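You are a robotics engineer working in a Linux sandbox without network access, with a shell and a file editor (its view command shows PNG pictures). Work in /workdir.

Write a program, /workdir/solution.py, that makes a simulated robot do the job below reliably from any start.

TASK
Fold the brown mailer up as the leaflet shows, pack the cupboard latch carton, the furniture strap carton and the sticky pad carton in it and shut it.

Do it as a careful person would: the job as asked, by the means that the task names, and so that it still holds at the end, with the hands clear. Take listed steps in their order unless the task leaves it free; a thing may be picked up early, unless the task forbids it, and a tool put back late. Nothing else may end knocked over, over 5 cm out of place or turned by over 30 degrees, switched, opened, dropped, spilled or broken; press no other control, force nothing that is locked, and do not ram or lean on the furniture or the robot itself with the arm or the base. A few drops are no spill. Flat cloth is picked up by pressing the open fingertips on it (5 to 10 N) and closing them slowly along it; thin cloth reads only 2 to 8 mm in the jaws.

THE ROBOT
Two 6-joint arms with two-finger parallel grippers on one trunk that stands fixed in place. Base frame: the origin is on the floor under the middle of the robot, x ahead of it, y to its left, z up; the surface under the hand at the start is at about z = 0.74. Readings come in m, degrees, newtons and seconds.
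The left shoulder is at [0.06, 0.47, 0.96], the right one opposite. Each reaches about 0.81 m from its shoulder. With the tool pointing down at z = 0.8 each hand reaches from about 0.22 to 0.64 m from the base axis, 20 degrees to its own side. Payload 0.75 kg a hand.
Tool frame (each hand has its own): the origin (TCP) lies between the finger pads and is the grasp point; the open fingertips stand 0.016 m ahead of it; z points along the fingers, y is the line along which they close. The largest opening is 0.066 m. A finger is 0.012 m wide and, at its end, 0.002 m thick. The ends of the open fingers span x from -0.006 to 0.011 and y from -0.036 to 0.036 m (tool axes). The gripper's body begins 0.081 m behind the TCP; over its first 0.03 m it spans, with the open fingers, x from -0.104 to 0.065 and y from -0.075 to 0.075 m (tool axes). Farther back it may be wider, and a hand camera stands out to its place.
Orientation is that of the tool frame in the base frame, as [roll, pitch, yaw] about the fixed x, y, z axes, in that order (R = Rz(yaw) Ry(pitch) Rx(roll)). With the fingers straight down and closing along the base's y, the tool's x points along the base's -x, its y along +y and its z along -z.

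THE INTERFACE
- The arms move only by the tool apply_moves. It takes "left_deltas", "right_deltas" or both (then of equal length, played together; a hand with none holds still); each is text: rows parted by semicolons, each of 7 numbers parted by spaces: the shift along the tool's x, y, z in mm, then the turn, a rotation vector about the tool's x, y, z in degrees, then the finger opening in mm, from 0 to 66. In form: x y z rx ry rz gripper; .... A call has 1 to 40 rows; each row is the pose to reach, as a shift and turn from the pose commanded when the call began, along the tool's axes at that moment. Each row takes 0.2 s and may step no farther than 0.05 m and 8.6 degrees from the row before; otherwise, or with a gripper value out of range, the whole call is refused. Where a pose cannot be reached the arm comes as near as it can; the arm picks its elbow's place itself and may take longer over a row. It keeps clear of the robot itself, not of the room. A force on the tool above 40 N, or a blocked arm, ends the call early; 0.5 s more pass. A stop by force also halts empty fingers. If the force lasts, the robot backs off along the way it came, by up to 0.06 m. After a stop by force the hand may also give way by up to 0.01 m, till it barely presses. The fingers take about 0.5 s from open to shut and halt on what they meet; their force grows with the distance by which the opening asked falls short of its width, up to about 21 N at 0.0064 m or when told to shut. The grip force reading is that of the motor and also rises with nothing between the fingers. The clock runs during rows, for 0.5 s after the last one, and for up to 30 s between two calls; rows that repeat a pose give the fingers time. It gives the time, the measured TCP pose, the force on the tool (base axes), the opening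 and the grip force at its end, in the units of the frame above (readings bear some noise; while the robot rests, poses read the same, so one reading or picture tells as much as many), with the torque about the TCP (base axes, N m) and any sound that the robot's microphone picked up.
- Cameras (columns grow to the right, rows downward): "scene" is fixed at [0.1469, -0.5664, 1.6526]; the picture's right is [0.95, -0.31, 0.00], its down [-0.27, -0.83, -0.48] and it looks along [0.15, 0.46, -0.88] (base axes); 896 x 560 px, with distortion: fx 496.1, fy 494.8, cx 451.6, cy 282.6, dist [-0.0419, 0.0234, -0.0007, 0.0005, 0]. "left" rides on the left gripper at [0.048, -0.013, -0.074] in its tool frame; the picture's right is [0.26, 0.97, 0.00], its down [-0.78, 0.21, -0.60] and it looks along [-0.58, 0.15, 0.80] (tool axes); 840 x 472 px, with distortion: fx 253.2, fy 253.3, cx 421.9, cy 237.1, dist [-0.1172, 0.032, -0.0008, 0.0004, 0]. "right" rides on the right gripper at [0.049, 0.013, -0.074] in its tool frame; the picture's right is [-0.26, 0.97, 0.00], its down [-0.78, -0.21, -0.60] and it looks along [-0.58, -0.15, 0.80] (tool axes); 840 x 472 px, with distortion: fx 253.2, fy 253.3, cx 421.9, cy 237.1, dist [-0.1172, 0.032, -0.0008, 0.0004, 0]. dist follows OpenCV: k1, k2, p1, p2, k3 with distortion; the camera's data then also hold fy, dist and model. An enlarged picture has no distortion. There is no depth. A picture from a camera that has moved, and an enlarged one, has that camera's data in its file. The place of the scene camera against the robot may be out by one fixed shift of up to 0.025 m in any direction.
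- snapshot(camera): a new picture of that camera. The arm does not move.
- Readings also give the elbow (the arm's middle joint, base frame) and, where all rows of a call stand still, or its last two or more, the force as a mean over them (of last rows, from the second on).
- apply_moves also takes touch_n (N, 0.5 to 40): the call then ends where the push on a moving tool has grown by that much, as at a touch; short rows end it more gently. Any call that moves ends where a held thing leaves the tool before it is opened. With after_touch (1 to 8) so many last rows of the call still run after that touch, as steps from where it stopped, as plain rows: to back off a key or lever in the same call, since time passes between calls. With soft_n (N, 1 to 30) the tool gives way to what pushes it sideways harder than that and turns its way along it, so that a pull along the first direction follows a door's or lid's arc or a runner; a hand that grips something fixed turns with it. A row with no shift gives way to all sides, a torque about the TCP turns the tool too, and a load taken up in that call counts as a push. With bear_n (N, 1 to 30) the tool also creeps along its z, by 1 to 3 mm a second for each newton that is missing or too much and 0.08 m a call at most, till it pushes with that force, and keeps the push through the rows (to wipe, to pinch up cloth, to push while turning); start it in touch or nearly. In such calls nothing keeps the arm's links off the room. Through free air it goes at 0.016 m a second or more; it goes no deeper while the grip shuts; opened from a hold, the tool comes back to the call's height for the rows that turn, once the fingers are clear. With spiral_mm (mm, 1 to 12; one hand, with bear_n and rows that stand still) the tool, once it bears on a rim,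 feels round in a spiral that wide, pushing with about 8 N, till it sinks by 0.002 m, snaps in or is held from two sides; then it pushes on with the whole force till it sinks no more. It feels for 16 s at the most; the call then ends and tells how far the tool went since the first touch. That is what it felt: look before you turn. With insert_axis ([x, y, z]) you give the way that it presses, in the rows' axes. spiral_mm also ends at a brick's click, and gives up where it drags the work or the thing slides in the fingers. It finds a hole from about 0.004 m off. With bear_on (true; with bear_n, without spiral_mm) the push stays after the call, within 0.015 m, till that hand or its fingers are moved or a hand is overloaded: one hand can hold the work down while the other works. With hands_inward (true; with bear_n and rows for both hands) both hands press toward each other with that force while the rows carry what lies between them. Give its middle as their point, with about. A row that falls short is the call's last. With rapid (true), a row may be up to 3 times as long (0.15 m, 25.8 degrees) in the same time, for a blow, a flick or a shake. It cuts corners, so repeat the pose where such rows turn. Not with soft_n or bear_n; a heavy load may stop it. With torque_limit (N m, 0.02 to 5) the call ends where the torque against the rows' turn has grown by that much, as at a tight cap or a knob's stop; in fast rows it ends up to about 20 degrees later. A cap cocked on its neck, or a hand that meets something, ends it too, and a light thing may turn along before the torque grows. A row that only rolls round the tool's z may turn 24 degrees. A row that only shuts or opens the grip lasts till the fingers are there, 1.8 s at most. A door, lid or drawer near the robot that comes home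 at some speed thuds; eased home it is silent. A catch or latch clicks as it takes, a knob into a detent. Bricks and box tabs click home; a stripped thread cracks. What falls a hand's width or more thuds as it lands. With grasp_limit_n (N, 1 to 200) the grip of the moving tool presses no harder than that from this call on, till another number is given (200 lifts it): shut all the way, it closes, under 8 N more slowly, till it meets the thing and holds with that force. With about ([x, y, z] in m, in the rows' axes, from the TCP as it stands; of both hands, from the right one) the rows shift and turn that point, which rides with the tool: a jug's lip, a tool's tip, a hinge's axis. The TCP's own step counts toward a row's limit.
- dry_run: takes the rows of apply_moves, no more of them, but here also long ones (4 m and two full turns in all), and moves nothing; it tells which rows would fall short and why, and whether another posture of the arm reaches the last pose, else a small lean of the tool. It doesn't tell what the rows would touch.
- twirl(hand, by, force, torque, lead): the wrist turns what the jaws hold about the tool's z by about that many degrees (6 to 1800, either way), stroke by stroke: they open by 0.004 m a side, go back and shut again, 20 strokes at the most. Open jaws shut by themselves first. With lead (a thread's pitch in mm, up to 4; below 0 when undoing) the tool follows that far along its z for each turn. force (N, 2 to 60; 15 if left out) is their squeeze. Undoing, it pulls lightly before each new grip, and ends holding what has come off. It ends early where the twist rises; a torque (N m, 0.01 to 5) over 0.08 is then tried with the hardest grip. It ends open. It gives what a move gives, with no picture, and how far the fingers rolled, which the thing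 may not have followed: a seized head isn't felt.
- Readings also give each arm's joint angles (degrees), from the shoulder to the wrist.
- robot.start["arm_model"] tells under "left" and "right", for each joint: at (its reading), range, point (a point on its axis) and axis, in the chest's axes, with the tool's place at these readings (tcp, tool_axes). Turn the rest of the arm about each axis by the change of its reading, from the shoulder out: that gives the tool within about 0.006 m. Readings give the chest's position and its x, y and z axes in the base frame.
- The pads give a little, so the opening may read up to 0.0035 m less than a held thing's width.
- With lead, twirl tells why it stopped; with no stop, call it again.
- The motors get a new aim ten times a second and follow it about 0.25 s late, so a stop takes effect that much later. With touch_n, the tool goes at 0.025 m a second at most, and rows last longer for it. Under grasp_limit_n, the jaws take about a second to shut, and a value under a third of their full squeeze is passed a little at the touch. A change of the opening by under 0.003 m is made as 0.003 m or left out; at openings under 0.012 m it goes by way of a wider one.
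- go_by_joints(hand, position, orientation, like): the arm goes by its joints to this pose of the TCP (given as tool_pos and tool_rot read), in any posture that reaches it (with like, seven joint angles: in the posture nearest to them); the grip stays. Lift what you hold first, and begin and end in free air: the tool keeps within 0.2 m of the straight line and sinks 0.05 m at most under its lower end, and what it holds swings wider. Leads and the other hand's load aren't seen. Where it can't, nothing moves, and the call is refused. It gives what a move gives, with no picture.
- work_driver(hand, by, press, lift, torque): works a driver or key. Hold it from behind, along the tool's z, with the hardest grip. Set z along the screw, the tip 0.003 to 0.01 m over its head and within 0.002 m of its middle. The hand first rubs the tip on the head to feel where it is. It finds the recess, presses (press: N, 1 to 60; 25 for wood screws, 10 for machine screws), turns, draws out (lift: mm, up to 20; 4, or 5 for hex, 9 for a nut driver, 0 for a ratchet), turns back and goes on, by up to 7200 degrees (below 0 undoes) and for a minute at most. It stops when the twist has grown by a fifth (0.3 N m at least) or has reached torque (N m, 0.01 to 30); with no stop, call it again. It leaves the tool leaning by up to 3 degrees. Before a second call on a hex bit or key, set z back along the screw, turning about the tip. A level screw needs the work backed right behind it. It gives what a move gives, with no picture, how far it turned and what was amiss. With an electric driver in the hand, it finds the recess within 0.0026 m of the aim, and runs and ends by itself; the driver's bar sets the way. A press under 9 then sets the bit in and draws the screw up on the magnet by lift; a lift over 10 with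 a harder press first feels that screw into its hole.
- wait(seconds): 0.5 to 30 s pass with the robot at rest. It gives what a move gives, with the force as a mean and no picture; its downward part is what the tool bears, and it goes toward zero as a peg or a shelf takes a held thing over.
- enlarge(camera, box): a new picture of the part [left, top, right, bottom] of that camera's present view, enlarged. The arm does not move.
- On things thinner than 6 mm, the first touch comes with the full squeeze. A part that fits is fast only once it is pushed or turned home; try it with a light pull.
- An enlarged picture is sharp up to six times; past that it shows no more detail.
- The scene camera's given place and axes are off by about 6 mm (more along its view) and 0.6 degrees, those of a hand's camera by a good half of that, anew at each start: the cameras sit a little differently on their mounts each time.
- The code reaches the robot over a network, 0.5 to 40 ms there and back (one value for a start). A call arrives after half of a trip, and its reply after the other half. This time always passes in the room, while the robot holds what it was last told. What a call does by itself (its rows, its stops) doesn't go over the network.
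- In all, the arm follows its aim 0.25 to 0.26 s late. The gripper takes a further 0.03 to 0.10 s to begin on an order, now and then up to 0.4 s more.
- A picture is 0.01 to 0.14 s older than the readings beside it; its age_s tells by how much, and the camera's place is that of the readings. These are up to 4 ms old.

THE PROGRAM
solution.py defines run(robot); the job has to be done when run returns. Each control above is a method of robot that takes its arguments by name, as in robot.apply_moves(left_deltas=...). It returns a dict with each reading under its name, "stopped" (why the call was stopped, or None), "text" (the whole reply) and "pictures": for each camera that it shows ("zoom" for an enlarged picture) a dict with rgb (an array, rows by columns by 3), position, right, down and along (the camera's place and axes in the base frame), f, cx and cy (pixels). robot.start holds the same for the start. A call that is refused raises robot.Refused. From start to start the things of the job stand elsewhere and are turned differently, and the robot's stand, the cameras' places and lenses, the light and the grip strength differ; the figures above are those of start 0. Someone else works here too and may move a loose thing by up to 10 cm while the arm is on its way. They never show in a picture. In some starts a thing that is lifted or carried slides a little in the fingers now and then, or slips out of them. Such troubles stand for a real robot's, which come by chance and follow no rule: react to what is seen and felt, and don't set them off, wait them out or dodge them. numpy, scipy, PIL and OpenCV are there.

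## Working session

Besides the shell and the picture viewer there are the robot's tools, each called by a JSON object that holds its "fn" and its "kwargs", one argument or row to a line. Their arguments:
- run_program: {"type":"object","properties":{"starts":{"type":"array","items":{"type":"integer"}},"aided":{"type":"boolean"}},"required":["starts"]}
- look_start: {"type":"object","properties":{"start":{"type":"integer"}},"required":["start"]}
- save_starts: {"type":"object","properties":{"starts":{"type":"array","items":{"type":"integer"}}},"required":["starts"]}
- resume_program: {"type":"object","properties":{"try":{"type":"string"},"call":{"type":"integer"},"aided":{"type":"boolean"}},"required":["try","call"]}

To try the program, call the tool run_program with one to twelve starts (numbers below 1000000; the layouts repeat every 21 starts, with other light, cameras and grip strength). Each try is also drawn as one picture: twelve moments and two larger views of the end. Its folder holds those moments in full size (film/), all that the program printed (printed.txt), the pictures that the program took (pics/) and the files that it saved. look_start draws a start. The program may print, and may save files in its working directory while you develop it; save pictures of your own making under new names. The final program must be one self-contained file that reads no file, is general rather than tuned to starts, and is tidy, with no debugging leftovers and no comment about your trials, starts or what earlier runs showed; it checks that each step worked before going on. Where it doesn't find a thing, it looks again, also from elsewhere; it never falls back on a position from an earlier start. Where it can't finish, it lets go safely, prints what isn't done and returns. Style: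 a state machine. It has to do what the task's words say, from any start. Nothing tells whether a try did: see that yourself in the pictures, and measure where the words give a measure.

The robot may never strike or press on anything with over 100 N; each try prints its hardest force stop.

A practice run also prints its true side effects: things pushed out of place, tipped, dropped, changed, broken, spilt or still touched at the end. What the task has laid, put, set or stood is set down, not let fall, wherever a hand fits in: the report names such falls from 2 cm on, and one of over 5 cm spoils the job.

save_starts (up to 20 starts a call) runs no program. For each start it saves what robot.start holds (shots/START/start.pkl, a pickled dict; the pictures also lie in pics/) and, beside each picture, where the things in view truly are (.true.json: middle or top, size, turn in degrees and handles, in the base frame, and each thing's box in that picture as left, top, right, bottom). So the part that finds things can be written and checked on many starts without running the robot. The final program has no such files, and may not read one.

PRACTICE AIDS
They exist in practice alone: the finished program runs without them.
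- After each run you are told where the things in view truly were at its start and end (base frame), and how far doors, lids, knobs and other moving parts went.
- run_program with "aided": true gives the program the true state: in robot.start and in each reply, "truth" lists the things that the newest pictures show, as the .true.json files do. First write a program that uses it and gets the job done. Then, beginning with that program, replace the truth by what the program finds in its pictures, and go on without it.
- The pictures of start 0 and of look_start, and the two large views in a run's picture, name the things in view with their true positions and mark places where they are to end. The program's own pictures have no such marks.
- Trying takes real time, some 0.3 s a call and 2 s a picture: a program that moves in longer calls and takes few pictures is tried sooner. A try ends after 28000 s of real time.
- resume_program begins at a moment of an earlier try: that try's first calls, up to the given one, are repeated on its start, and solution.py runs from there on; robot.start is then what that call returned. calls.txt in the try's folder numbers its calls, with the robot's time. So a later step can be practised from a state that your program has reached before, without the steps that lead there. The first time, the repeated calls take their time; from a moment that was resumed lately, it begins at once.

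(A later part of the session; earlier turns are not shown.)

View /workdir/runs/058_start2/film.png

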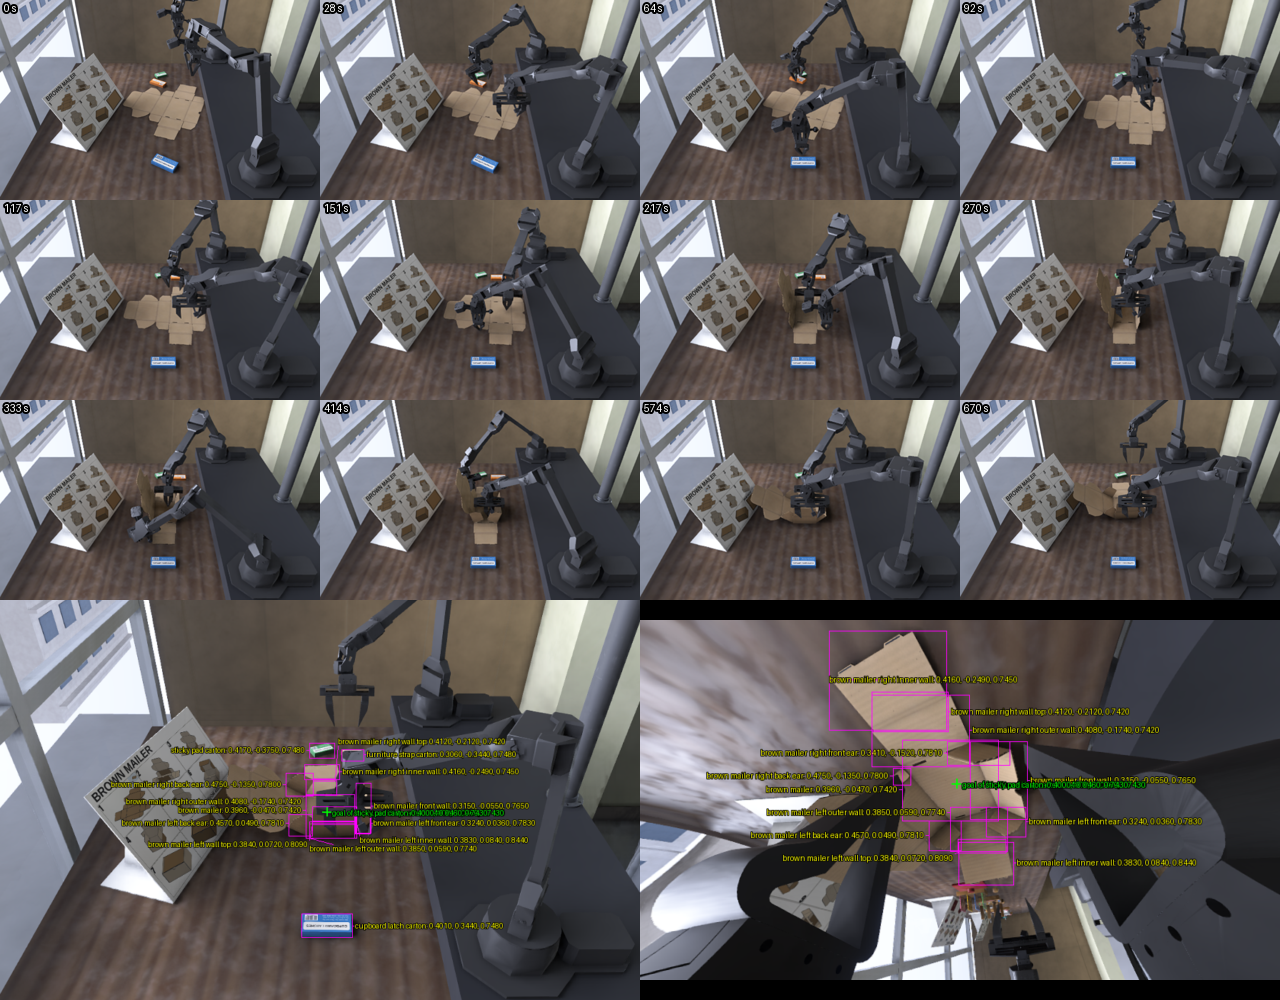

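```bash
cd /workdir/runs/058_start2; grep -v "measure_arms\|travel\|joints allow" trace.txt | cut -c1-185 | sed -n '/ck05/,$p' | head -190; cat /workdir/dev/harness.py
```

```text
== fold the left ears  ck05_183.pkl t267 real329
  hold_base:5<ears:2             #184 r tip [-27.9 -38.2 107.7] err [-0.9  1.8 -2.3] F [-4 -4  0] w66.0
 LOOK hold_base:6<ears:2 p50 [388.3  -3.3] -0.6 514/617 | dB -3.7 3.7 0.4 z0 t0 (0s)
  hold_base:7<ears:2             #187 r tip [-16.8 -42.9   9.7] err [ 0.2 -2.9 -0.3] F [1 1 2] w0.0
  hold_base:8<ears:2             #188 r tip [-14.6 -41.7   2.9] err [ 2.4 -1.7  0.1] F [-1  0 26] w0.0
 LOOK ears:3 p52 [387.9  -3.1] -0.7 346/407 | dB -4.1 3.9 0.3 z0 t0 fw=76(78) bw=73(72) lfe=-6(-5) (0s)
  fold_ear:12<ears:6             #191 l tip [-82.8 125.5  14.3] err [-0.1 -2.5  1. ] F [-1  2  2] w0.0
  fold_ear:14<ears:6             #192 l tip [-46.7  92.8  22.2] err [2.  2.8 0.3] F [-3  4  2] w45.0
  fold_ear:15<ears:6             #193 l tip [-51.4  69.1  18.5] err [ 4.1  4.1 -1.8] F [-1  4  2] w20.1
  fold_ear:16<ears:6             #194 l tip [-57.5  66.8  17.2] err [ 3.4  1.8 -1.7] F [ 7 -7 -1] w5.3
  fold_ear:17<ears:6             #195 l tip [-64.  155.9  82.8] err [-0.2  0.1  1.4] F [ 3 -2 -3] w46.5
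  fold_ear:12<ears:6             #196 l tip [ 85.7 125.8   8.4] err [-2.3 -2.2 -2.1] F [-4  2  2] w0.0
  fold_ear:14<ears:6             #197 l tip [50.7 90.4 23.4] err [0.9 0.4 1.2] F [-3  3  3] w44.6
  fold_ear:15<ears:6             #198 l tip [64.5 67.3 39. ] err [ 2.1  2.3 -0.2] F [-4  2  3] w22.3
  fold_ear:16<ears:6             #199 l tip [70.1 68.6 37.3] err [ 2.5  3.6 -0.3] F [-6  4  3] w2.2
  fold_ear:17<ears:6             #200 l tip [ 65.5 175.6  75.4] err [-0.4  2.7  0.5] F [ 5 -1 -4] w46.2
  lift_off:2<ears:8              #202 r tip [-19.4 -40.8 101.1] err [ 2.3  1.1 -1.8] F [ 1  0 -4] w0.0
 LOOK ears:10 p54 [387.7  -3.6] -1.3 597/772 | dB -5.3 3.4 0.7 z0 t0 lfe=97(93) lbe=7(8) (1s)
!!  the left back ear stands at 7 degrees
      [f55] dB -5.3 3.4 0.7 z0 t0
  release:6<recover:6            #208 l tip [-18.9 260.6 244.2] err [0.1 1.2 1.2] F [ 1 -1 -3] w66.0
  release:6<recover:6            #211 r tip [  -9.3 -258.8  244. ] err [-0.3  1.2  1.5] F [ 0  0 -4] w66.0
== fold the left ears  ck05_213.pkl t323 real401
  hold_base:5<ears:2             #214 r tip [-27.1 -39.4 112.3] err [-0.1  0.6  2.3] F [-4 -4  2] w66.0
 LOOK hold_base:6<ears:2 p57 [387.8  -3.2] -1.2 442/635 | dB -5.2 3.8 0.8 z0 t0 (0s)
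  hold_base:7<ears:2             #217 r tip [-14.7 -39.5   7.8] err [ 2.3  0.5 -2.2] F [0 0 2] w0.0
  hold_base:8<ears:2             #218 r tip [-15.4 -40.3   2.9] err [ 1.6 -0.3  0.1] F [ 3  4 25] w0.0
 LOOK ears:3 p59 [388.4  -3.1] -1.2 324/429 | dB -4.6 3.9 0.8 z0 t0 fw=72(74) bw=71(72) lfe=97(93) (0s)
  fold_ear:12<ears:6             #221 l tip [ 69.2 126.5   5. ] err [-5.9 -1.5 -9. ] F [-4  1  5] w0.0
  fold_ear:14<ears:6             #222 l tip [50.9 94.  17.6] err [ 0.5  4.  -4.8] F [-4  3  3] w45.0
  fold_ear:15<ears:6             #223 l tip [64.7 71.  33.5] err [ 1.2  6.  -5.6] F [-2  2  1] w21.7
  fold_ear:16<ears:6             #224 l tip [68.8 71.2 33. ] err [-0.   6.2 -4.3] F [-7  7  5] w4.7
  fold_ear:17<ears:6             #225 l tip [ 67.9 175.2  70.3] err [-0.4  2.3 -4.4] F [ 5 -1 -5] w45.6
  lift_off:2<ears:8              #227 r tip [-24.7 -40.3 102.6] err [ 0.7 -0.3 -0.4] F [ 0  1 -3] w0.0
 LOOK ears:10 p61 [384.8  -1.5] 0.7 582/773 | dB -5.2 4.5 0.7 z0 t0 lfe=95(92) lbe=93(93) (1s)
== fold the right ears  ck06_230.pkl t349 real440
  hold_base:5<ears:2             #231 l tip [-28.5  41.7 105.8] err [-1.5  1.7 -4.2] F [-4  5  0] w66.0
 LOOK hold_base:6<ears:2 p63 [385.2  -2.9] 0.6 468/603 | dB -4.8 3.1 0.6 z0 t0 (0s)
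  hold_base:7<ears:2             #234 l tip [-14.4  40.6   9.2] err [ 2.6  0.6 -0.8] F [ 0 -1  1] w0.0
  hold_base:8<ears:2             #235 l tip [-15.4  40.8   2.9] err [1.6 0.8 0.1] F [ 0 -1 25] w0.0
 LOOK ears:3 p65 [385.6  -4.5] 0.7 311/441 | dB -4.4 1.5 0.7 z0 t0 fw=72(74) bw=71(71) rfe=-7(-6) rbe=-8(-4) (0s)
  fold_ear:12<ears:6             #238 r tip [ -85.  -128.    13.4] err [-0.6 -0.   2.1] F [-2 -2  3] w0.0
  fold_ear:14<ears:6             #239 r tip [-48.7 -93.   19.8] err [ 1.3 -3.  -2.6] F [-3 -4  2] w44.6
  fold_ear:15<ears:6             #240 r tip [-53.9 -69.1  18.2] err [ 2.8 -4.1 -2. ] F [-2 -4  3] w22.0
  fold_ear:16<ears:6             #241 r tip [-57.5 -68.1  16.8] err [ 4.5 -3.1 -1.8] F [6 6 0] w5.0
  fold_ear:17<ears:6             #242 r tip [ -69.8 -155.9   82.8] err [-1.1 -0.1  1.9] F [ 3  2 -3] w45.9
  fold_ear:12<ears:6             #243 r tip [  81.4 -125.2    8.6] err [-3.8  2.8 -2. ] F [-6 -3  3] w0.0
  fold_ear:14<ears:6             #244 r tip [ 50.2 -90.3  21.5] err [-0.2 -0.3 -0.9] F [-4 -2  3] w44.3
  fold_ear:15<ears:6             #245 r tip [ 63.5 -66.4  36.2] err [ 0.1 -1.4 -2.9] F [-5 -2  3] w22.6
  fold_ear:16<ears:6             #246 r tip [ 68.8 -68.3  35. ] err [ 0.1 -3.3 -2.3] F [-6 -4  2] w2.2
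  fold_ear:17<ears:6             #247 r tip [  69.4 -173.3   72.4] err [ 1.4 -0.5 -2.3] F [ 5  1 -4] w46.2
  lift_off:2<ears:8              #249 l tip [-22.5  43.8 100.8] err [ 1.8  0.9 -2.2] F [ 1 -1 -1] w0.0
 LOOK ears:10 p67 [384.5  -1.4] 0.7 612/768 | dB -5.5 3.6 0.7 z0 t0 rfe=93(91) rbe=13(14) (1s)
!!  the right back ear stands at 13 degrees
      [f68] dB -5.5 3.6 0.7 z0 t0
  release:6<recover:6            #254 l tip [-11.6 256.3 244.7] err [-0.9 -1.   1. ] F [ 0 -1 -2] w66.0
  release:6<recover:6            #257 r tip [ -17.8 -259.1  244.5] err [-1.1  1.1  3.4] F [ 0  1 -2] w66.0
== fold the right ears  ck06_259.pkl t404 real511
  hold_base:5<ears:2             #260 l tip [-27.9  39.9 108.5] err [-0.9 -0.1 -1.5] F [-4  5  1] w66.0
 LOOK hold_base:6<ears:2 p70 [385.3  -3. ] 0.6 433/576 | dB -4.7 2.0 0.6 z0 t0 (0s)
  hold_base:7<ears:2             #263 l tip [-16.1  42.5   7.3] err [ 0.9  2.5 -2.7] F [0 0 1] w0.0
  hold_base:8<ears:2             #264 l tip [-15.8  41.5   3. ] err [1.2 1.5 0.2] F [ 0 -2 28] w0.0
 LOOK ears:3 p72 [385.5  -4.5] 0.7 305/454 | dB -4.5 1.5 0.7 z0 t0 fw=71(71) bw=70(70) rfe=97(91) rbe=14(14) (0s)
  fold_ear:12<ears:6             #267 r tip [  74.4 -126.9   11.1] err [-1.   1.1 -2.4] F [-5 -2  3] w0.0
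  fold_ear:14<ears:6             #268 r tip [ 52.5 -94.4  19.5] err [ 1.5 -4.4 -3.1] F [-4 -3  3] w45.0
  fold_ear:15<ears:6             #269 r tip [ 65.3 -69.7  33.2] err [ 0.7 -4.7 -5.7] F [-5 -2  2] w22.3
  fold_ear:16<ears:6             #270 r tip [ 69.7 -68.7  33.3] err [-0.1 -3.7 -3.6] F [-6 -6  5] w4.7
  fold_ear:17<ears:6             #271 r tip [  69.1 -173.4   70.7] err [-1.2 -0.5 -3.6] F [ 6  1 -4] w45.6
  lift_off:2<ears:8              #273 l tip [-23.1  44.3  99.6] err [ 0.8  0.9 -3.4] F [ 1 -1 -4] w0.0
 LOOK ears:10 p74 [385.1  -2.3] 0.8 659/770 | dB -4.9 2.7 0.8 z0 t0 rfe=93(91) rbe=91(90) (1s)
== fold the right side  ck07_276.pkl t429 real551
  hold_ears:10<side:3            #277 l tip [  0.6  85.2 125.2] err [-1.8 -1.9 -4.1] F [-4  3  0] w66.0
 LOOK hold_ears:11<side:3 p76 [385.8  -2.6] 0.7 435/509 | dB -4.2 2.4 0.7 z0 t0 fw=71(71) bw=67(67) lfe=92(92) lbe=91(93) (0s)
  hold_ears:12<side:3            #280 l tip [ 3.1 90.6 78.9] err [ 0.5  1.5 -0.3] F [ 0 -2  2] w66.0
  hold_ears:14<side:3            #283 l tip [ 0.4 89.1 57.9] err [ 0.4  0.1 -0.4] F [ 0 -1 24] w25.7
  raise_side:3<side:7            #284 r tip [  -2.5 -215.5   60.5] err [ 0.5 -0.5  0.5] F [-3 -2  1] w39.7
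 LOOK raise_side:4<side:7 p77 [386.3  -3.5] 0.6 75/111 | dB -3.7 1.5 0.6 z0 t0 bw=90(83) (0s)
  raise_side:12<side:7           #286 r tip [  -3.6 -221.2   13.6] err [-0.6 -0.6  0.8] F [1 1 2] w39.7
  raise_side:14<side:7           #288 r tip [  -4.5 -220.2    2.7] err [-1.5  0.4 -0.1] F [-1 -2 12] w40.0
  raise_side:15<side:7           #289 r tip [  -3.9 -213.6    2.7] err [-0.9  1.4 -0. ] F [-5 -9  6] w41.2
  raise_side:16<side:7           #290 r tip [  -3.8 -210.7   39.4] err [-0.8 -1.2 -0.8] F [ 3 -4 -2] w40.9
  raise_side:17<side:7           #291 r tip [  -3.9 -151.3  117.3] err [-0.9  2.   1.1] F [ 1  0 -3] w39.7
  raise_side:18<side:7           #292 r tip [  -3.4 -249.5   93. ] err [-0.4  0.5 -2. ] F [0 0 1] w39.7
 LOOK raise_side:21<side:7 p78 [388.6   2.6] 1.6 122/239 | dB -2.4 7.6 0.6 z0 t0 bw=90(83) rwt=0(4) riw=0(-2) (0s)
  roll_side:18<side:8            #294 r tip [  -3.7 -160.    63.5] err [-0.7  0.   1.5] F [-2 -2  1] w0.0
  roll_side:20<side:8            #295 r tip [ -4.4 -96.3  73.7] err [-1.4  0.5 -1.8] F [-3 -3  1] w23.6
  roll_side:21<side:8            #296 r tip [-14.5 -71.8  76.4] err [-11.5  15.    3.4] F [-3 -2  3] w23.6
  roll_side:22<side:8            #297 r tip [ -7.6 -78.4  60.6] err [-4.6  8.3  6.7] F [-6 -6 26] w19.8
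  roll_side:24<side:8            #298 r tip [ -1.8 -74.8  24.7] err [1.2 1.3 1.9] F [-1 -2  4] w42.2
  roll_side:25<side:8            #299 r tip [ -1.4 -87.6  24.1] err [1.6 2.4 3.1] F [4 5 0] w0.0
  roll_side:26<side:8            #300 r tip [ -1.3 -91.   20.6] err [ 1.7 -1.  -0.4] F [-2 -5  2] w0.0
  roll_side:28<side:8            #301 r tip [ -0.8 -86.1  21.9] err [2.2 3.9 7.9] F [ 1  1 31] w0.0
  roll_side:29<side:8            #302 r tip [ -4.6 -85.   87.9] err [-1.6  1.  -2.1] F [ 1  1 -2] w36.0
  roll_side:31<side:8            #303 r tip [ -4.1 -79.3  79.7] err [-1.1 -0.3 -2.3] F [-3 -3  3] w0.0
  roll_side:32<side:8            #304 r tip [ -8.8 -87.6  46.6] err [ -5.8  -8.6 -21.4] F [1 0 8] w0.0
  roll_side:33<side:8            #305 r tip [  -4.3 -147.9  120.9] err [-1.3  2.1  0.9] F [ 4  2 -3] w0.0
  lift_off:2<side:10             #307 l tip [-10.3  84.4 153.6] err [ 0.  -0.7 -2.4] F [ 1 -1 -3] w29.5
 LOOK side:12 p80 [384.6   0. ] 0.5 386/751 | dB -6.4 5.0 0.5 z0 t0 rfe=93(67) rbe=91(76) row=95(0) rwt=93(4) riw=87(-2) (1s)
== fold the left side  ck08_310.pkl t506 real645
  hold_base:5<side:5             #311 r tip [-30.4 -40.5 107.8] err [-3.4 -0.5 -2.2] F [-4 -4  0] w66.0
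 LOOK hold_base:6<side:5 p82 [385.2  -0.1] 0.7 294/514 | dB -5.8 4.9 0.7 z0 t0 bw=89(73) rfe=93(67) rbe=91(76) row=95(0) rwt=93(4) (0s)
  hold_base:7<side:5             #314 r tip [-14.1 -39.9   8.1] err [ 2.9  0.1 -1.9] F [1 0 2] w0.0
  hold_base:8<side:5             #315 r tip [-14.  -41.    2.9] err [ 3.  -1.   0.1] F [ 2  3 26] w0.0
  raise_side:3<side:7            #316 l tip [ -1.  214.9  60.6] err [ 2.  -0.1  0.6] F [-2  1  2] w39.7
 LOOK raise_side:4<side:7 p83 [387.3  -0.3] 1.1 83/116 | dB -3.7 4.7 1.1 z0 t0 bw=89(73) rfe=93(67) rbe=91(76) row=95(0) rwt=93(4) (0s)
  raise_side:12<side:7           #318 l tip [ -4.2 222.3  11.1] err [-1.2  1.7 -1.7] F [0 0 2] w39.7
  raise_side:14<side:7           #323 l tip [ -3.  219.5   2.7] err [-0.  -1.1 -0.1] F [-2  2 11] w39.7
  raise_side:15<side:7           #324 l tip [ -3.6 213.1   3. ] err [-0.6 -1.9  0.3] F [-3  8  7] w40.9
  raise_side:16<side:7           #325 l tip [ -4.1 207.2  41.5] err [-1.1 -2.4  1.3] F [ 5  0 -2] w40.0
  raise_side:17<side:7           #326 l tip [ -4.3 151.3 116.7] err [-1.3 -2.   0.6] F [ 1  0 -4] w39.7
  raise_side:18<side:7           #327 l tip [ -3.8 250.5  94.4] err [-0.8  0.5 -0.6] F [0 0 2] w39.7
 LOOK raise_side:21<side:7 p84 [386.2  -0.3] 0.8 132/300 113/316 116/312 | dB -4.8 4.7 0.8 z0 t0 bw=89(73) lwt=-0(1) liw=-1(1) rfe=93(67) rbe=91(76) row=95(0) rwt=93(4) (1s)
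  roll_side:18<side:8            #329 l tip [ -1.1 160.1  63.3] err [1.9 0.1 1.3] F [-2  0 -2] w0.0
  roll_side:20<side:8            #330 l tip [-2.3 98.9 73.8] err [ 0.7  2.1 -1.7] F [-3  4  2] w23.9
  roll_side:21<side:8            #331 l tip [-2.7 83.1 74.9] err [ 0.3 -3.7  2. ] F [-1  6  2] w23.6
  roll_side:22<side:8            #332 l tip [-11.  91.  36.] err [ -8.    4.2 -17.9] F [-1  4  3] w23.6
  roll_side:24<side:8            #333 l tip [ 6.5 74.6 42.3] err [ 9.5 -1.4 19.5] F [-4  9 21] w40.3
  roll_side:25<side:8            #334 l tip [-4.  91.2 20.4] err [-1.   1.2 -0.6] F [ 3 -5 -2] w0.0
  roll_side:26<side:8            #335 l tip [-3.4 91.  20.3] err [-0.4  1.  -0.7] F [-2  4  3] w0.0
  roll_side:28<side:8            #336 l tip [-10.   98.2   1.2] err [ -7.    8.2 -12.8] F [ 0 -1 13] w0.0
  roll_side:29<side:8            #337 l tip [-4.5 87.7 86.4] err [-1.5  1.7 -3.6] F [ 0  0 -4] w35.7
  roll_side:31<side:8            #338 l tip [-2.8 81.1 80.6] err [ 0.2  2.1 -1.4] F [-2  3  2] w0.0
  roll_side:32<side:8            #339 l tip [-12.1  90.1  40.9] err [ -9.1  11.1 -27.1] F [0 1 2] w0.0
  roll_side:33<side:8            #340 l tip [ -2.4 149.1 120.2] err [ 0.6 -0.9  0.2] F [ 4 -2 -3] w0.0
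  lift_off:2<side:10             #342 r tip [-21.4 -44.3 101.7] err [ 1.1 -1.9 -1.1] F [ 2  2 -2] w0.0
 LOOK side:12 p86 [386.2  -0.3] 0.8 188/642 154/540 135/557 | dB -6.8 6.7 1.8 z1 t0 low=90(69) lwt=93(1) liw=87(1) rfe=93(67) rbe=91(76) row=95(0) rwt=93(4) riw=87(-2) (2s)
!!  the mailer is not seen where it should be
      [f87] dB -6.8 6.7 1.8 z1 t0 low=90(69) lwt=93(1) liw=87(1) rfe=93(67) rbe=91(76) row=95(0) rwt=93(4) riw=87(-2)
  release:6<recover:6            #347 l tip [-10.8 254.3 244.3] err [ 0.4 -1.6  2.4] F [ 0 -1 -4] w66.0
  release:6<recover:6            #350 r tip [ -20.9 -258.2  246.7] err [-1.4 -0.3  1.1] F [ 1  0 -3] w66.0
== fold the left side  ck08_352.pkl t594 real762
  hold_base:5<side:5             #353 r tip [-29.1 -41.3 108.7] err [-2.1 -1.3 -1.3] F [-3 -5  0] w66.0
 LOOK hold_base:6<side:5 p89 [361.2  -6.4] -0.6 98/389 133/357 110/328 | dB -31.8 0.6 0.4 z1 t0 fw=78(43) bw=89(30) low=90(69) lwt=93(1) liw=87(1) rfe=93(67) rbe=91(76) row=95(0) rwt=93
!!  the mailer has moved
      [f90] dB -31.8 0.6 0.4 z1 t0 fw=78(43) bw=89(30) low=90(69) lwt=93(1) liw=87(1) rfe=93(67) rbe=91(76) row=95(0) rwt=93(4)
  release:6<recover:6            #357 l tip [  7.2 263.8 240.5] err [ 1.  -0.1  2.4] F [ 1 -1 -3] w66.0
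  release:6<recover:6            #360 r tip [ -1.2 -49.6 185.2] err [ 0.7  1.4 -1.5] F [ 1  0 -3] w66.0
== fold the left side  ck08_362.pkl t616 real779
  hold_base:5<side:5             #363 r tip [-24.4 -40.9 111.1] err [ 2.6 -0.9  1.1] F [-3 -5 -1] w66.0
 LOOK hold_base:6<side:5 p92 [358.1  -6.2] -0.2 142/390 119/359 124/360 | dB -34.9 0.8 0.8 z1 t0 fw=78(43) bw=89(30) low=90(69) lwt=93(1) liw=87(1) rfe=93(67) rbe=91(76) row=95(0) rwt=9
  hold_base:7<side:5             #366 r tip [-17.9 -41.1   9.7] err [-0.9 -1.1 -0.3] F [2 1 1] w0.0
  hold_base:8<side:5             #367 r tip [-17.4 -41.2   2.7] err [-0.4 -1.2 -0.1] F [-4 -5 33] w0.0
    TEXT stopped in row 22 (left hand): the force on the tool passed its limit at 40 N (the readings are from after the stop); the commanded pose is now the measured one
  roll_side:18<side:8            #368 l tip [-0.5 97.5  2.4] err [0. 0. 0.] F [ 2 -1  0] w0.0
!!  a move ended early: stopped in row 22 (left hand): the force on the tool passed its limit at 40 N (the readings are from after the stop); the commanded pose is now the measured one
      [f93] dB -36.9 3.8 0.8 z1 t0 fw=78(43) bw=89(31) low=90(78) lwt=93(1) liw=87(1) rfe=93(67) rbe=91(76) row=95(0) rwt=93(4)
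  release:6<recover:6            #370 l tip [  2.4 158.4  59. ] err [2.9 0.6 4.1] F [ 3 -1 -4] w66.0
  release:6<recover:6            #373 r tip [-15.5 -54.6  86.4] err [0.9 2.9 3.8] F [ 4  5 -3] w0.0
== fold the left side  ck08_375.pkl t648 real808
  hold_base:5<side:5             #376 r tip [-29.8 -41.2 106.5] err [-2.8 -1.2 -3.5] F [-3 -4  0] w66.0
 LOOK hold_base:6<side:5 p95 [358.1  -6.2] -0.2 55/390 132/409 107/354 | dB -37.9 40.8 -6.2 z1 t0 fw=78(44) bw=89(34) low=90(69) lwt=93(1) liw=87(1) rfe=93(67) rbe=91(76) row=95(0) rwt=
!!  the mailer is not seen where it should be
      [f96] dB -37.9 40.8 -6.2 z1 t0 fw=78(44) bw=89(34) low=90(69) lwt=93(1) liw=87(1) rfe=93(67) rbe=91(76) row=95(0) rwt=93(4)
  release:6<recover:6            #380 l tip [-17.3 257.6 242.5] err [-0.5 -1.6  4.9] F [ 0 -1 -2] w66.0
  release:6<recover:6            #383 r tip [-28.  -56.4 186. ] err [1.1 0.2 1. ] F [ 1  0 -3] w66.0
== end t670 real824


# ---- development harness
import pickle, time, os, json, sys, io, traceback
np.set_printoptions(precision=1, suppress=True, linewidth=200)
CFG = dict(resume=None, stop=None, film=(), keep=True)
CFG.update(json.load(open('/workdir/dev/cfg.json')))
TR = open('trace.txt', 'w'); NP = [0]; JOB = [None]
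ab = lambda n: ''.join(x[0] for x in n.split()) if ' ' in n else n
def tr(*a): print(*a, file=TR, flush=True)


class Counted:
    def __init__(s, robot):
        s.robot, s.n, s.start, s.Refused, s.truth, s.t, s.fresh = robot, 0, robot.start, robot.Refused, {}, 0, set()
        s.note(robot.start)
    def note(s, r):
        for t in r.get('truth') or []:
            k = t['name'].replace('brown mailer ', ''); s.truth[k] = t; s.fresh.add(k)
    def __getattr__(s, name):
        def call(**kw):
            s.n += 1
            if name in ('apply_moves', 'go_by_joints'): s.fresh = set()
            r = getattr(s.robot, name)(**kw); s.t = r.get('t', s.t)
            if r.get('pictures'): s.note(r)
            for l in r.get('text', '').split('\n') if name in ('apply_moves', 'wait', 'go_by_joints') else ():
                if l and not l.startswith(('left_', 'right_', 'chest', 't:', 'stops so')): tr('    TEXT', l[:260])
            return r
        return call


def where(depth=2):
    f = sys._getframe(depth); out = []
    while f and f.f_code.co_name != 'step':
        if f.f_code.co_name not in ('go', 'work', 'carry', 'move', 'look_in_place', 'look', '<listcomp>', 'hview', 'hlook', 'pinch'): out.append('%s:%d' % (f.f_code.co_name, f.f_lineno - f.f_code.co_firstlineno))
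        f = f.f_back
    return '<'.join(out[:2])


def truth_text(J, names=None):
    T, fresh = J.robot.truth, J.robot.fresh; out = []
    if 'brown mailer' in fresh and J.box:
        b = T['brown mailer']; out.append('dB %.1f %.1f %.1f z%.0f t%.0f' % (J.box.pose.p[0] - b['centre'][0] * 1e3, J.box.pose.p[1] - b['centre'][1] * 1e3, wrap(J.box.pose.yaw - b['yaw'] - 90, 180), b['centre'][2] * 1e3 - 741, b['tilt']))
    for k in CREASES:
        if k in fresh and J.box and (k in (names or ()) or abs(T[k]['now'] - J.box.angles[k]) > 6): out.append('%s=%.0f(%.0f)' % (ab(k), J.box.angles[k], T[k]['now']))
    return ' '.join(out)


def logpic(J, pic, pose, cam):
    NP[0] += 1
    if CFG['keep']:
        pickle.dump(dict(cam=cam, pic={k: v for k, v in pic.items() if k != 'rgb'}, png=cv2.imencode('.png', np.asarray(pic['rgb']))[1], pose=(pose.p, pose.R), truth={k: J.robot.truth[k] for k in J.robot.fresh},
                     box=J.box and (J.box.pose.p, J.box.pose.R, dict(J.box.angles)), hands={A.name: (A.pose.p, A.pose.R, A.width) for A in J.arms}), open('pic%03d.pkl' % NP[0], 'wb'))


SC = []
def film(J, tag, P=None, size=520):
    if not SC: SC.append(J.scene())
    P = J.box.pose((0, 0, 50)) if P is None else P
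    v = SC[0]; c = v.pixels(np.array(P, float)); w = size / np.linalg.norm(P - v.pose.p) * v.focal[0] / 2
    c = np.clip(c, (w, w * .625), (895 - w, 559 - w * .625))
    r = J.robot.enlarge(camera='scene', box=[int(x) for x in (c[0] - w, c[1] - w * .625, c[0] + w, c[1] + w * .625)])
    NP[0] += 1; cv2.imwrite('f%03d_%s.jpg' % (NP[0], re.sub(r'\W+', '_', tag)), np.ascontiguousarray(r['pictures']['zoom']['rgb'][:, :, ::-1]))
    tr('      [f%d]' % NP[0], truth_text(J))


_move = Motion.move
def move(self, paths, *a, **k):
    J = JOB[0]; w = where()
    try: _move(self, paths, *a, **k)
    finally:
        for A in paths:
            B = J.box.pose if J.box else on_table(0, 0, 0)
            tr('  %-30s #%d %s tip %s err %s F %s w%.1f' % (w, J.robot.n, A.name[0], B.inverse()(A.pose.p), B.R.T @ A.pose.minus(A.goal)[:3], np.round(B.R.T @ A.force).astype(int), A.width))
    if any(w.startswith(x) for x in CFG['film']) and not k.get('free', True): film(J, w.split('<')[0])
Motion.move = move


def hview(self, arm):
    reply = self.robot.snapshot(camera=arm.name)
    logpic(self, reply['pictures'][arm.name], arm.camera_pose(), arm.name)
    return View(reply['pictures'][arm.name], arm.camera_pose(), (arm.eye, arm.width))
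Hands.view = hview

FITS = []; _refine = refine
def refine(*a, **k):
    r = _refine(*a, **k); FITS.append('%d/%d' % r[1:]); return r
_look = Hands.look
def hlook(self, arms=None, **k):
    FITS.clear(); t0 = time.process_time()
    try: _look(self, arms, **k)
    finally:
        B = self.box.pose
        tr(' LOOK %s p%d %s %.1f %s | %s (%.0fs)' % (where(), NP[0], B.p[:2], B.yaw, ' '.join(FITS), truth_text(self, list(k.get('seek') or ()) + list(k.get('loose') or ())), time.process_time() - t0))
        pickle.dump((B.p, B.R, dict(self.box.angles)), open('fit%03d.pkl' % NP[0], 'wb'))
Hands.look = hlook

_seek_carton = seek_carton
def seek_carton(view, name, *a):
    c = _seek_carton(view, name, *a); t = JOB[0].robot.truth.get(name)
    tr(' CARTON p%d' % NP[0], ab(name), c and '%s %.0f h%.0f mis %.1f' % (c.pose.p, c.pose.yaw, c.size[2], c.misfit), t and '| true %s %.0f t%.0f' % (np.array(t['centre']) * 1e3, t['yaw'], t['tilt']))
    return c
_calibrate = calibrate
def calibrate(*a):
    t0 = time.process_time(); r = _calibrate(*a); tr(' CAL', r[1].p, '%.1f' % r[1].yaw, r[2], '%.0fs' % (time.process_time() - t0)); tr('    ', r[0][0]); tr('    ', r[0][1]); tr('    eyes', *[A.eye.p for A in a[0]]); return r


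class Pk(pickle.Pickler):
    def persistent_id(s, o):
        if isinstance(o, Counted): return 'robot'
        if isinstance(o, type) and globals().get(o.__name__) is o: return o.__name__
class Un(pickle.Unpickler):
    def persistent_load(s, k): return s.robot if k == 'robot' else globals()[k]


def run(robot):
    robot = Counted(robot); J = JOB[0] = Job(robot); t0 = time.time()
    if CFG['resume']:
        u = Un(open(CFG['resume'], 'rb')); u.robot = robot; d = u.load(); robot.n = d.pop('n')
        m = d.pop('motion'); d.pop('arms'), d.pop('left'), d.pop('right')
        for k, A in J.motion.arms.items():
            if abs(A.joints - m.arms[k].joints).max() > .3: print('MISMATCH', A.joints - m.arms[k].joints)
            A.__dict__.update(m.arms[k].__dict__)
        J.motion.push, J.motion.clicks = m.push, m.clicks
        d['rounds'] = [(b, [(J.motion.arms[s[0].name], *s[1:]) for s in own]) for b, own in d['rounds']]
        J.__dict__.update(d); J.failures = 0
    _step = J.step
    def step():
        name = J.to_do[0]; k = list(J.states).index(name)
        f = 'ck%02d_%d.pkl' % (k, robot.n); Pk(open(f, 'wb')).dump({a: v for a, v in J.__dict__.items() if a not in ('states', 'step', 'robot', 'recover')} | dict(n=robot.n))
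        tr('== %s  %s t%.0f real%.0f' % (name, f, robot.t, time.time() - t0))
        if CFG['stop'] is not None and k >= CFG['stop']: raise SystemExit
        _step()
    _rec = J.recover
    def recover():
        tr('!! ', sys.exc_info()[1])
        if J.box: film(J, 'trouble', size=800)
        _rec()
    J.step, J.recover = step, recover
    try: J.run()
    except SystemExit: print('stopped before', J.to_do[0])
    except Exception as e:
        print('FAILED', repr(e)[:200], [(t.name, t.lineno) for t in traceback.extract_tb(e.__traceback__)][1:]); tr(traceback.format_exc())
    tr('== end t%.0f real%.0f' % (robot.t, time.time() - t0))
```

```bash
cd /workdir/runs; ls -ld --time-style=full-iso 00* 01[0-4]* | awk '{print $7,$9}'; grep -n "TEXT" 058_start2/trace.txt | grep -v "joints allow" | cut -c1-260 | head -20; sed -n 1,3p 058_start2/calls.txt | cut -c1-200; cat /workdir/dev/box.py /workdir/dev/track.py
```

```text
22:58:44.396764915 002_start2
23:01:25.908770818 003_start11
23:03:08.104774553 004_start18
23:05:59.500780818 005_start18
23:07:41.116784532 006_start18
23:11:50.944793663 007_start18
23:14:10.480798763 008_start18
23:14:12.200798825 008_start8
23:16:46.904804480 009_start2
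23:20:58.188813664 010_start2
23:22:32.360817106 011_start2
23:24:28.168821339 012_start2
23:27:35.848828198 013_start2
23:30:00.732833494 014_start2
561:    TEXT stopped in row 22 (left hand): the force on the tool passed its limit at 40 N (the readings are from after the stop); the commanded pose is now the measured one
1 1.4 s go_by_joints
2 2.3 s go_by_joints
3 3.3 s apply_moves


# ---------------------------------------------------------------- the mailer

# Each flap: the panel that it hangs on, a point of its crease and the way it points in the flat blank.
CREASES = {"front wall": ("base", (-56.5, 0), (-1, 0)), "back wall": ("base", (56.6, 0), (1, 0)),
           "lid": ("back wall", (125.8, 0), (1, 0)), "tuck flap": ("lid", (235.3, 0), (1, 0))}
for _side, _s in SIDE.items():
    CREASES.update({f"{_side} front ear": ("front wall", (0, 90 * _s), (0, _s)),
                    f"{_side} back ear": ("back wall", (0, 90 * _s), (0, _s)),
                    f"{_side} outer wall": ("base", (0, 93.4 * _s), (0, _s)),
                    f"{_side} wall top": (f"{_side} outer wall", (0, 162.3 * _s), (0, _s)),
                    f"{_side} inner wall": (f"{_side} wall top", (0, 169.1 * _s), (0, _s)),
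                    f"{_side} lid wing": ("lid", (0, 82 * _s), (0, _s))})


class Mailer:
    """The base's pose and the creases' angles. Points of any panel are given by their place in the flat blank."""

    def __init__(self, pose, angles=None):
        self.pose, self.angles = pose, dict.fromkeys(CREASES, 0.0) | (angles or {})

    def bent(self, angles):
        return Mailer(self.pose, self.angles | angles)

    def hinge(self, name):
        """A point on a crease, and the axis about which its flap rises."""
        parent, at, out = CREASES[name]
        pose = self.panel(parent)
        return pose(vec(*at, CARD / 2)), pose.R @ (out[1], -out[0], 0)

    def panel(self, name):
        if name == "base":
            return self.pose
        parent, at, out = CREASES[name]
        pivot = vec(*at, CARD / 2)
        return self.panel(parent) * Pose(pivot, turn(vec(out[1], -out[0], 0) * self.angles[name])) * Pose(-pivot)


def tool_axes(body, camera):
    """Tool axes with the gripper's body in the direction `body` from the tips, and its camera as nearly toward `camera` as can be."""
    z = -unit(body)
    y = unit(np.cross(z, camera))
    return np.array([np.cross(y, z), y, z]).T


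def finger_at(point, R, opening, toward):
    """Pose of the hand that has the inner edge of the fingertip on the side `toward` at a point."""
    return Pose(point - R[:, 1] * np.sign(R[:, 1] @ toward) * opening / 2, R)


def _panels():
    halves = {"front ear": [(-59.6, 90), (-123.1, 90), (-121.7, 116), (-107.9, 141.5), (-63, 141.5), (-59.6, 138)],
              "back ear": [(59.6, 90), (59.6, 138), (63, 141.5), (107.9, 141.5), (121.7, 116), (123.1, 90)],
              "outer wall": [(-57.9, 93.4), (-57.9, 162.3), (57.9, 162.3), (57.9, 93.4)],
              "wall top": [(-57.9, 162.3), (-53.6, 169.1), (53.6, 169.1), (57.9, 162.3)],
              "inner wall": [(-53.6, 169.1), (-51, 234.8), (51, 234.8), (53.6, 169.1)],
              "lid wing": [(128.5, 82), (129, 90), (132.5, 100), (146, 119), (160, 131.5), (174, 141), (207.3, 141), (228, 82)]}
    panels = {f"{side} {name}": (np.array(corners, float) * (1, s))[::s] for name, corners in halves.items() for side, s in SIDE.items()}
    for name, half in {"base": [(-56.5, 93.4), (56.6, 93.4)], "front wall": [(-125.4, 90), (-56.5, 90)], "back wall": [(56.6, 90), (125.8, 90)],
                       "lid": [(125.8, 82), (235.3, 82)], "tuck flap": [(235.3, 77), (278, 77), (288, 74), (295, 67), (297.5, 57)]}.items():
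        panels[name] = np.vstack([half, (np.array(half) * (1, -1))[::-1]])
    return panels


PANELS = _panels()


# ---------------------------------------------------------------- following the mailer in pictures

PANEL_NAMES = list(PANELS)
CREASE_NAMES = list(CREASES)


def depth_in(corners, points):
    """How deep the points lie inside a convex, clockwise polygon."""
    inward = unit(np.roll(corners, -1, 0) - corners) @ [[0, -1], [1, 0]]
    return (points @ inward.T - np.sum(corners * inward, 1)).min(-1)


def hangs_on(name, crease):
    return name == crease or (name != "base" and hangs_on(CREASES[name][0], crease))


def mailer_edges():
    """Points on the cut edges and on both sides of each crease: place, direction, way out, panel and crease (-1 for a cut)."""
    points, along, outward = (a[:, :2] for a in BLANK_EDGES)
    panel = np.argmax([depth_in(PANELS[name], points - 1.5 * outward) for name in PANEL_NAMES], 0)
    parts = [(points, along, outward, panel, np.full(len(points), -1))]
    for index, (name, (parent, at, out)) in enumerate(CREASES.items()):
        ends = PANELS[name][np.abs((PANELS[name] - at) @ out) < 0.1]
        points, along = along_edges(ends, 4.0)
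        for owner, sign in ((parent, 1), (name, -1)):
            parts.append((points, along, np.tile(vec(*out) * sign, (len(points), 1)),
                          np.full(len(points), PANEL_NAMES.index(owner)), np.full(len(points), index)))
    return [np.concatenate(p) for p in zip(*parts)]


EDGE_POINT, EDGE_ALONG, EDGE_OUT, EDGE_PANEL, EDGE_CREASE = mailer_edges()
MOVES_WITH = {crease: np.array([hangs_on(name, crease) for name in PANEL_NAMES]) for crease in CREASES}


class Sight:
    """A view prepared for finding the edges of the card."""
    DIRECTIONS = 16

    def __init__(self, view, box):
        self.view = view
        logs = np.log(view.smooth + 4)
        soft = cv2.GaussianBlur(logs, (0, 0), 1.0)
        red, yellow = soft[..., 0] - soft[..., 1], soft[..., 1] - soft[..., 2]
        self.shade = logs[..., :2].mean(-1)
        inner = np.vstack([box.panel(name)(np.c_[(corners + corners.mean(0) * k) / (1 + k), np.full(len(corners), CARD)])
                           for name, corners in PANELS.items() for k in (0.4, 1, 3)])
        pixels = view.pixels(inner[view.shows(inner)])
        self.card = np.zeros_like(red)
        if len(pixels) > 5:
            red, yellow = red - np.median(sample(red, pixels)), yellow - np.percentile(sample(yellow, pixels), 35)
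            self.card = np.float32(np.clip((yellow + 0.085) / 0.04, 0, 1) * np.clip((0.13 - np.abs(red)) / 0.04, 0, 1) * (yellow < 0.45))
        self.distance = self.edge_distances()

    def edge_distances(self):
        """For each direction, the distance to the nearest edge that has card behind it."""
        dx, dy = (cv2.Sobel(self.shade, cv2.CV_32F, *order) / 8 for order in ((1, 0), (0, 1)))
        rows, columns = np.nonzero(cv2.Canny(np.int16(dx * 10000), np.int16(dy * 10000), 250, 450, L2gradient=True))
        pixels, normals = np.c_[columns, rows], unit(np.c_[dx[rows, columns], dy[rows, columns]])
        maps = np.ones((self.DIRECTIONS, *self.shade.shape), np.uint8)
        for out in (normals, -normals) if len(rows) else ():
            backed = self.card[tuple(np.clip(np.int32(pixels - 3 * out + 0.5), 0, np.array(self.shade.shape[::-1]) - 1).T[::-1])] > 0.5
            direction = atan2(out[:, 1], out[:, 0]) * self.DIRECTIONS / 360
            for nearby in (np.floor(direction), np.ceil(direction)):
                maps[nearby[backed].astype(int) % self.DIRECTIONS, rows[backed], columns[backed]] = 0
        return np.array([cv2.distanceTransform(m, cv2.DIST_L2, 3) for m in maps])

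    def edges(self, box):
        """The mailer's edge points that this view should show: points, directions, ways out and their indices."""
        poses = [box.panel(name) for name in PANEL_NAMES]
        R, p = np.array([q.R for q in poses])[EDGE_PANEL], np.array([q.p for q in poses])[EDGE_PANEL]
        eye = self.view.pose.p
        above = np.sum((eye - p) * R[:, :, 2], 1) > CARD / 2
        points, along, out = (np.einsum("nij,nj->ni", R[:, :, :2], flat) for flat in (EDGE_POINT, EDGE_ALONG, EDGE_OUT))
        points = points + p + R[:, :, 2] * (CARD * above)[:, None]
        bent = np.array([abs(box.angles[name]) > 35 for name in CREASE_NAMES] + [True])[EDGE_CREASE]
        facing = np.abs(np.sum(unit(points - eye) * R[:, :, 2], 1)) > 0.15
        index = np.flatnonzero(bent & facing & self.view.shows(points) & self.view.shows(points + 2 * out))
        covered, backed = np.zeros(len(index), bool), np.zeros(len(index), bool)
        for k, (name, pose) in enumerate(zip(PANEL_NAMES, poses)):
            local = pose.inverse()
            start = local(eye)
            for reach in (-2.5, 2.5):
                rays = local(points[index] + reach * out[index]) - start
                t = (CARD / 2 - start[2]) / np.where(np.abs(rays[:, 2]) < 1e-6, 1e-6, rays[:, 2])
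                hit = (EDGE_PANEL[index] != k) & (t > 0) & (depth_in(PANELS[name], start[:2] + rays[:, :2] * t[:, None]) > 0)
                covered |= hit & (t < 1) & ((reach < 0) | (t < 0.96))
                backed |= hit & (reach > 0)
        index = index[~covered & ~(backed & (EDGE_CREASE[index] >= 0))]
        return points[index], along[index], out[index], index

    def closeness(self, points, along, out, blur):
        """How near each point lies to a like edge of the picture, from 0 to 1; `blur` is in millimetres."""
        pixels, normals = self.view.normals(points.reshape(-1, 3), along.reshape(-1, 3), out.reshape(-1, 3))
        direction = np.int32(np.round(atan2(normals[:, 1], normals[:, 0]) * self.DIRECTIONS / 360)) % self.DIRECTIONS
        column, row = np.int32(np.clip(pixels + 0.5, 0, np.array(self.shade.shape[::-1]) - 1)).T
        scale = np.maximum(blur * self.view.focal[0] / np.linalg.norm(points.reshape(-1, 3) - self.view.pose.p, axis=1), 1.5)
        return (np.exp(-0.5 * (self.distance[direction, row, column] / scale) ** 2) * self.view.inside(pixels)).reshape(points.shape[:-1])

    def steps(self, pixels, normals, radius):
        """Where along each normal the card most likely ends, and how clearly."""
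        s = np.arange(-radius - 3, radius + 3.01, 0.5)
        line = pixels[:, None] + normals[:, None] * s[:, None]
        shade, card = sample(self.shade, line), sample(self.card, line)
        drop = shade[:, 3:-9] - shade[:, 9:-3]
        strength, s = np.where(drop > 0, drop, -0.6 * drop) * card[:, :-12], s[6:-6]
        k = np.clip(np.argmax(np.sqrt(strength) * np.exp(-0.7 * (s / radius) ** 2), 1), 1, len(s) - 2)
        before, peak, after = (strength[np.arange(len(k)), k + i] for i in (-1, 0, 1))
        return s[k] + 0.25 * np.clip((before - after) / np.minimum(before - 2 * peak + after, -1e-6), -2, 2), peak


def seek_base(sights, box, reach, swivel):
    """The best place of the whole mailer on a grid around the one supposed."""
    step = max(reach / 6, 1.5)
    shifts = np.array([(a, b, 0) for a in np.arange(-6, 7) for b in np.arange(-6, 7) if a * a + b * b < 42]) * step
    turns = np.linspace(-swivel, swivel, 2 * int(np.ceil(2.2 * swivel / step)) + 1)
    score = np.zeros((len(turns), len(shifts)))
    for sight in sights:
        points, along, out, index = (a[::2] for a in sight.edges(box))
        for k, angle in enumerate(turns if len(index) else ()):
            R = rot_z(angle)
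            moved = (points - box.pose.p) @ R.T + box.pose.p + shifts[:, None]
            score[k] += sight.closeness(moved, *(np.broadcast_to(v @ R.T, moved.shape) for v in (along, out)), 0.7 * step).sum(1)
    k, j = np.unravel_index(np.argmax(score * (1 - 0.05 * np.sum(shifts ** 2, 1) / (6 * step) ** 2)), score.shape)
    return Mailer(box.pose.nudged(np.r_[shifts[j], 0, 0, turns[k]]), box.angles)


def seek_angle(sights, box, crease, span):
    """The angle of one crease, within `span` of the one supposed, at which most edges are met."""
    def score(angle):
        total = -0.01 * abs(angle - box.angles[crease])
        for sight in sights:
            points, along, out, index = sight.edges(box.bent({crease: angle}))
            if len(index):
                total += np.sum(sight.closeness(points, along, out, 2.0) - 0.3)
        return total

    return box.bent({crease: max(box.angles[crease] + np.linspace(-span, span, 2 * int(span / 3) + 1), key=score)})


def refine(sights, box, loose, sure=(6, 6, 3)):
    """Fits the base's place and the creases in `loose` (name: spread) to the edges; each camera may be a little off.
    Gives the mailer, and how many edge points were met out of how many."""
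    names = list(loose)
    spread = np.r_[sure, [loose[name] for name in names], np.tile([0.4] * 3 + [0.15] * 3, len(sights))]
    x, first, yaw = np.zeros(len(spread)), 3 + len(names), box.pose.yaw

    def model():
        return Mailer(on_table(*(box.pose.p[:2] + x[:2]), yaw + x[2]), box.angles | {n: box.angles[n] + d for n, d in zip(names, x[3:])})

    for radius in (7, 5, 3, 2.5, 2.5):
        now, rows, offsets, clear = model(), [], [], []
        for k, sight in enumerate(sights):
            points, along, out, index = sight.edges(now)
            if not len(index):
                continue
            own, view = slice(first + 6 * k, first + 6 * k + 6), sight.view
            camera = view.pose.nudged(x[own])
            pixels, normals = view.normals(points, along, out, camera)
            gain = np.stack([np.sum((view.pixels(points + 0.05 * e, camera) - pixels) * normals, 1) / 0.05 for e in np.eye(3)], 1)
            J = np.zeros((len(index), len(x)))
            J[:, :2], J[:, 2] = gain[:, :2], np.radians(np.cross(points - now.pose.p, gain)[:, 2])
            for j, name in enumerate(names):
                pivot, axis = now.hinge(name)
                J[:, 3 + j] = np.radians(np.cross(points - pivot, gain) @ axis) * MOVES_WITH[name][EDGE_PANEL[index]]
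            J[:, own] = -np.c_[gain, np.radians(np.cross(points - camera.p, gain))]
            offset, strength = sight.steps(pixels, normals, radius)
            rows, offsets, clear = rows + [J], offsets + [offset], clear + [strength > 0.08]
        if not rows:
            return box, 0, 0
        J, offsets, clear = (np.concatenate(a) for a in (rows, offsets, clear))
        step, rest, _ = robust_step(J[clear], offsets[clear], max(0.8, radius / 4), np.diag(1 / spread ** 2), x)
        x += step
    return model(), int((np.abs(rest) < 1.3).sum()), len(clear)


def blank_from(view, box):
    """Like camera_over_blank, for a blank that may lie some way off."""
    return camera_over_blank(view, box.pose) or camera_over_blank(view, seek_base([Sight(view, box)], box, 60, 10).pose)
```

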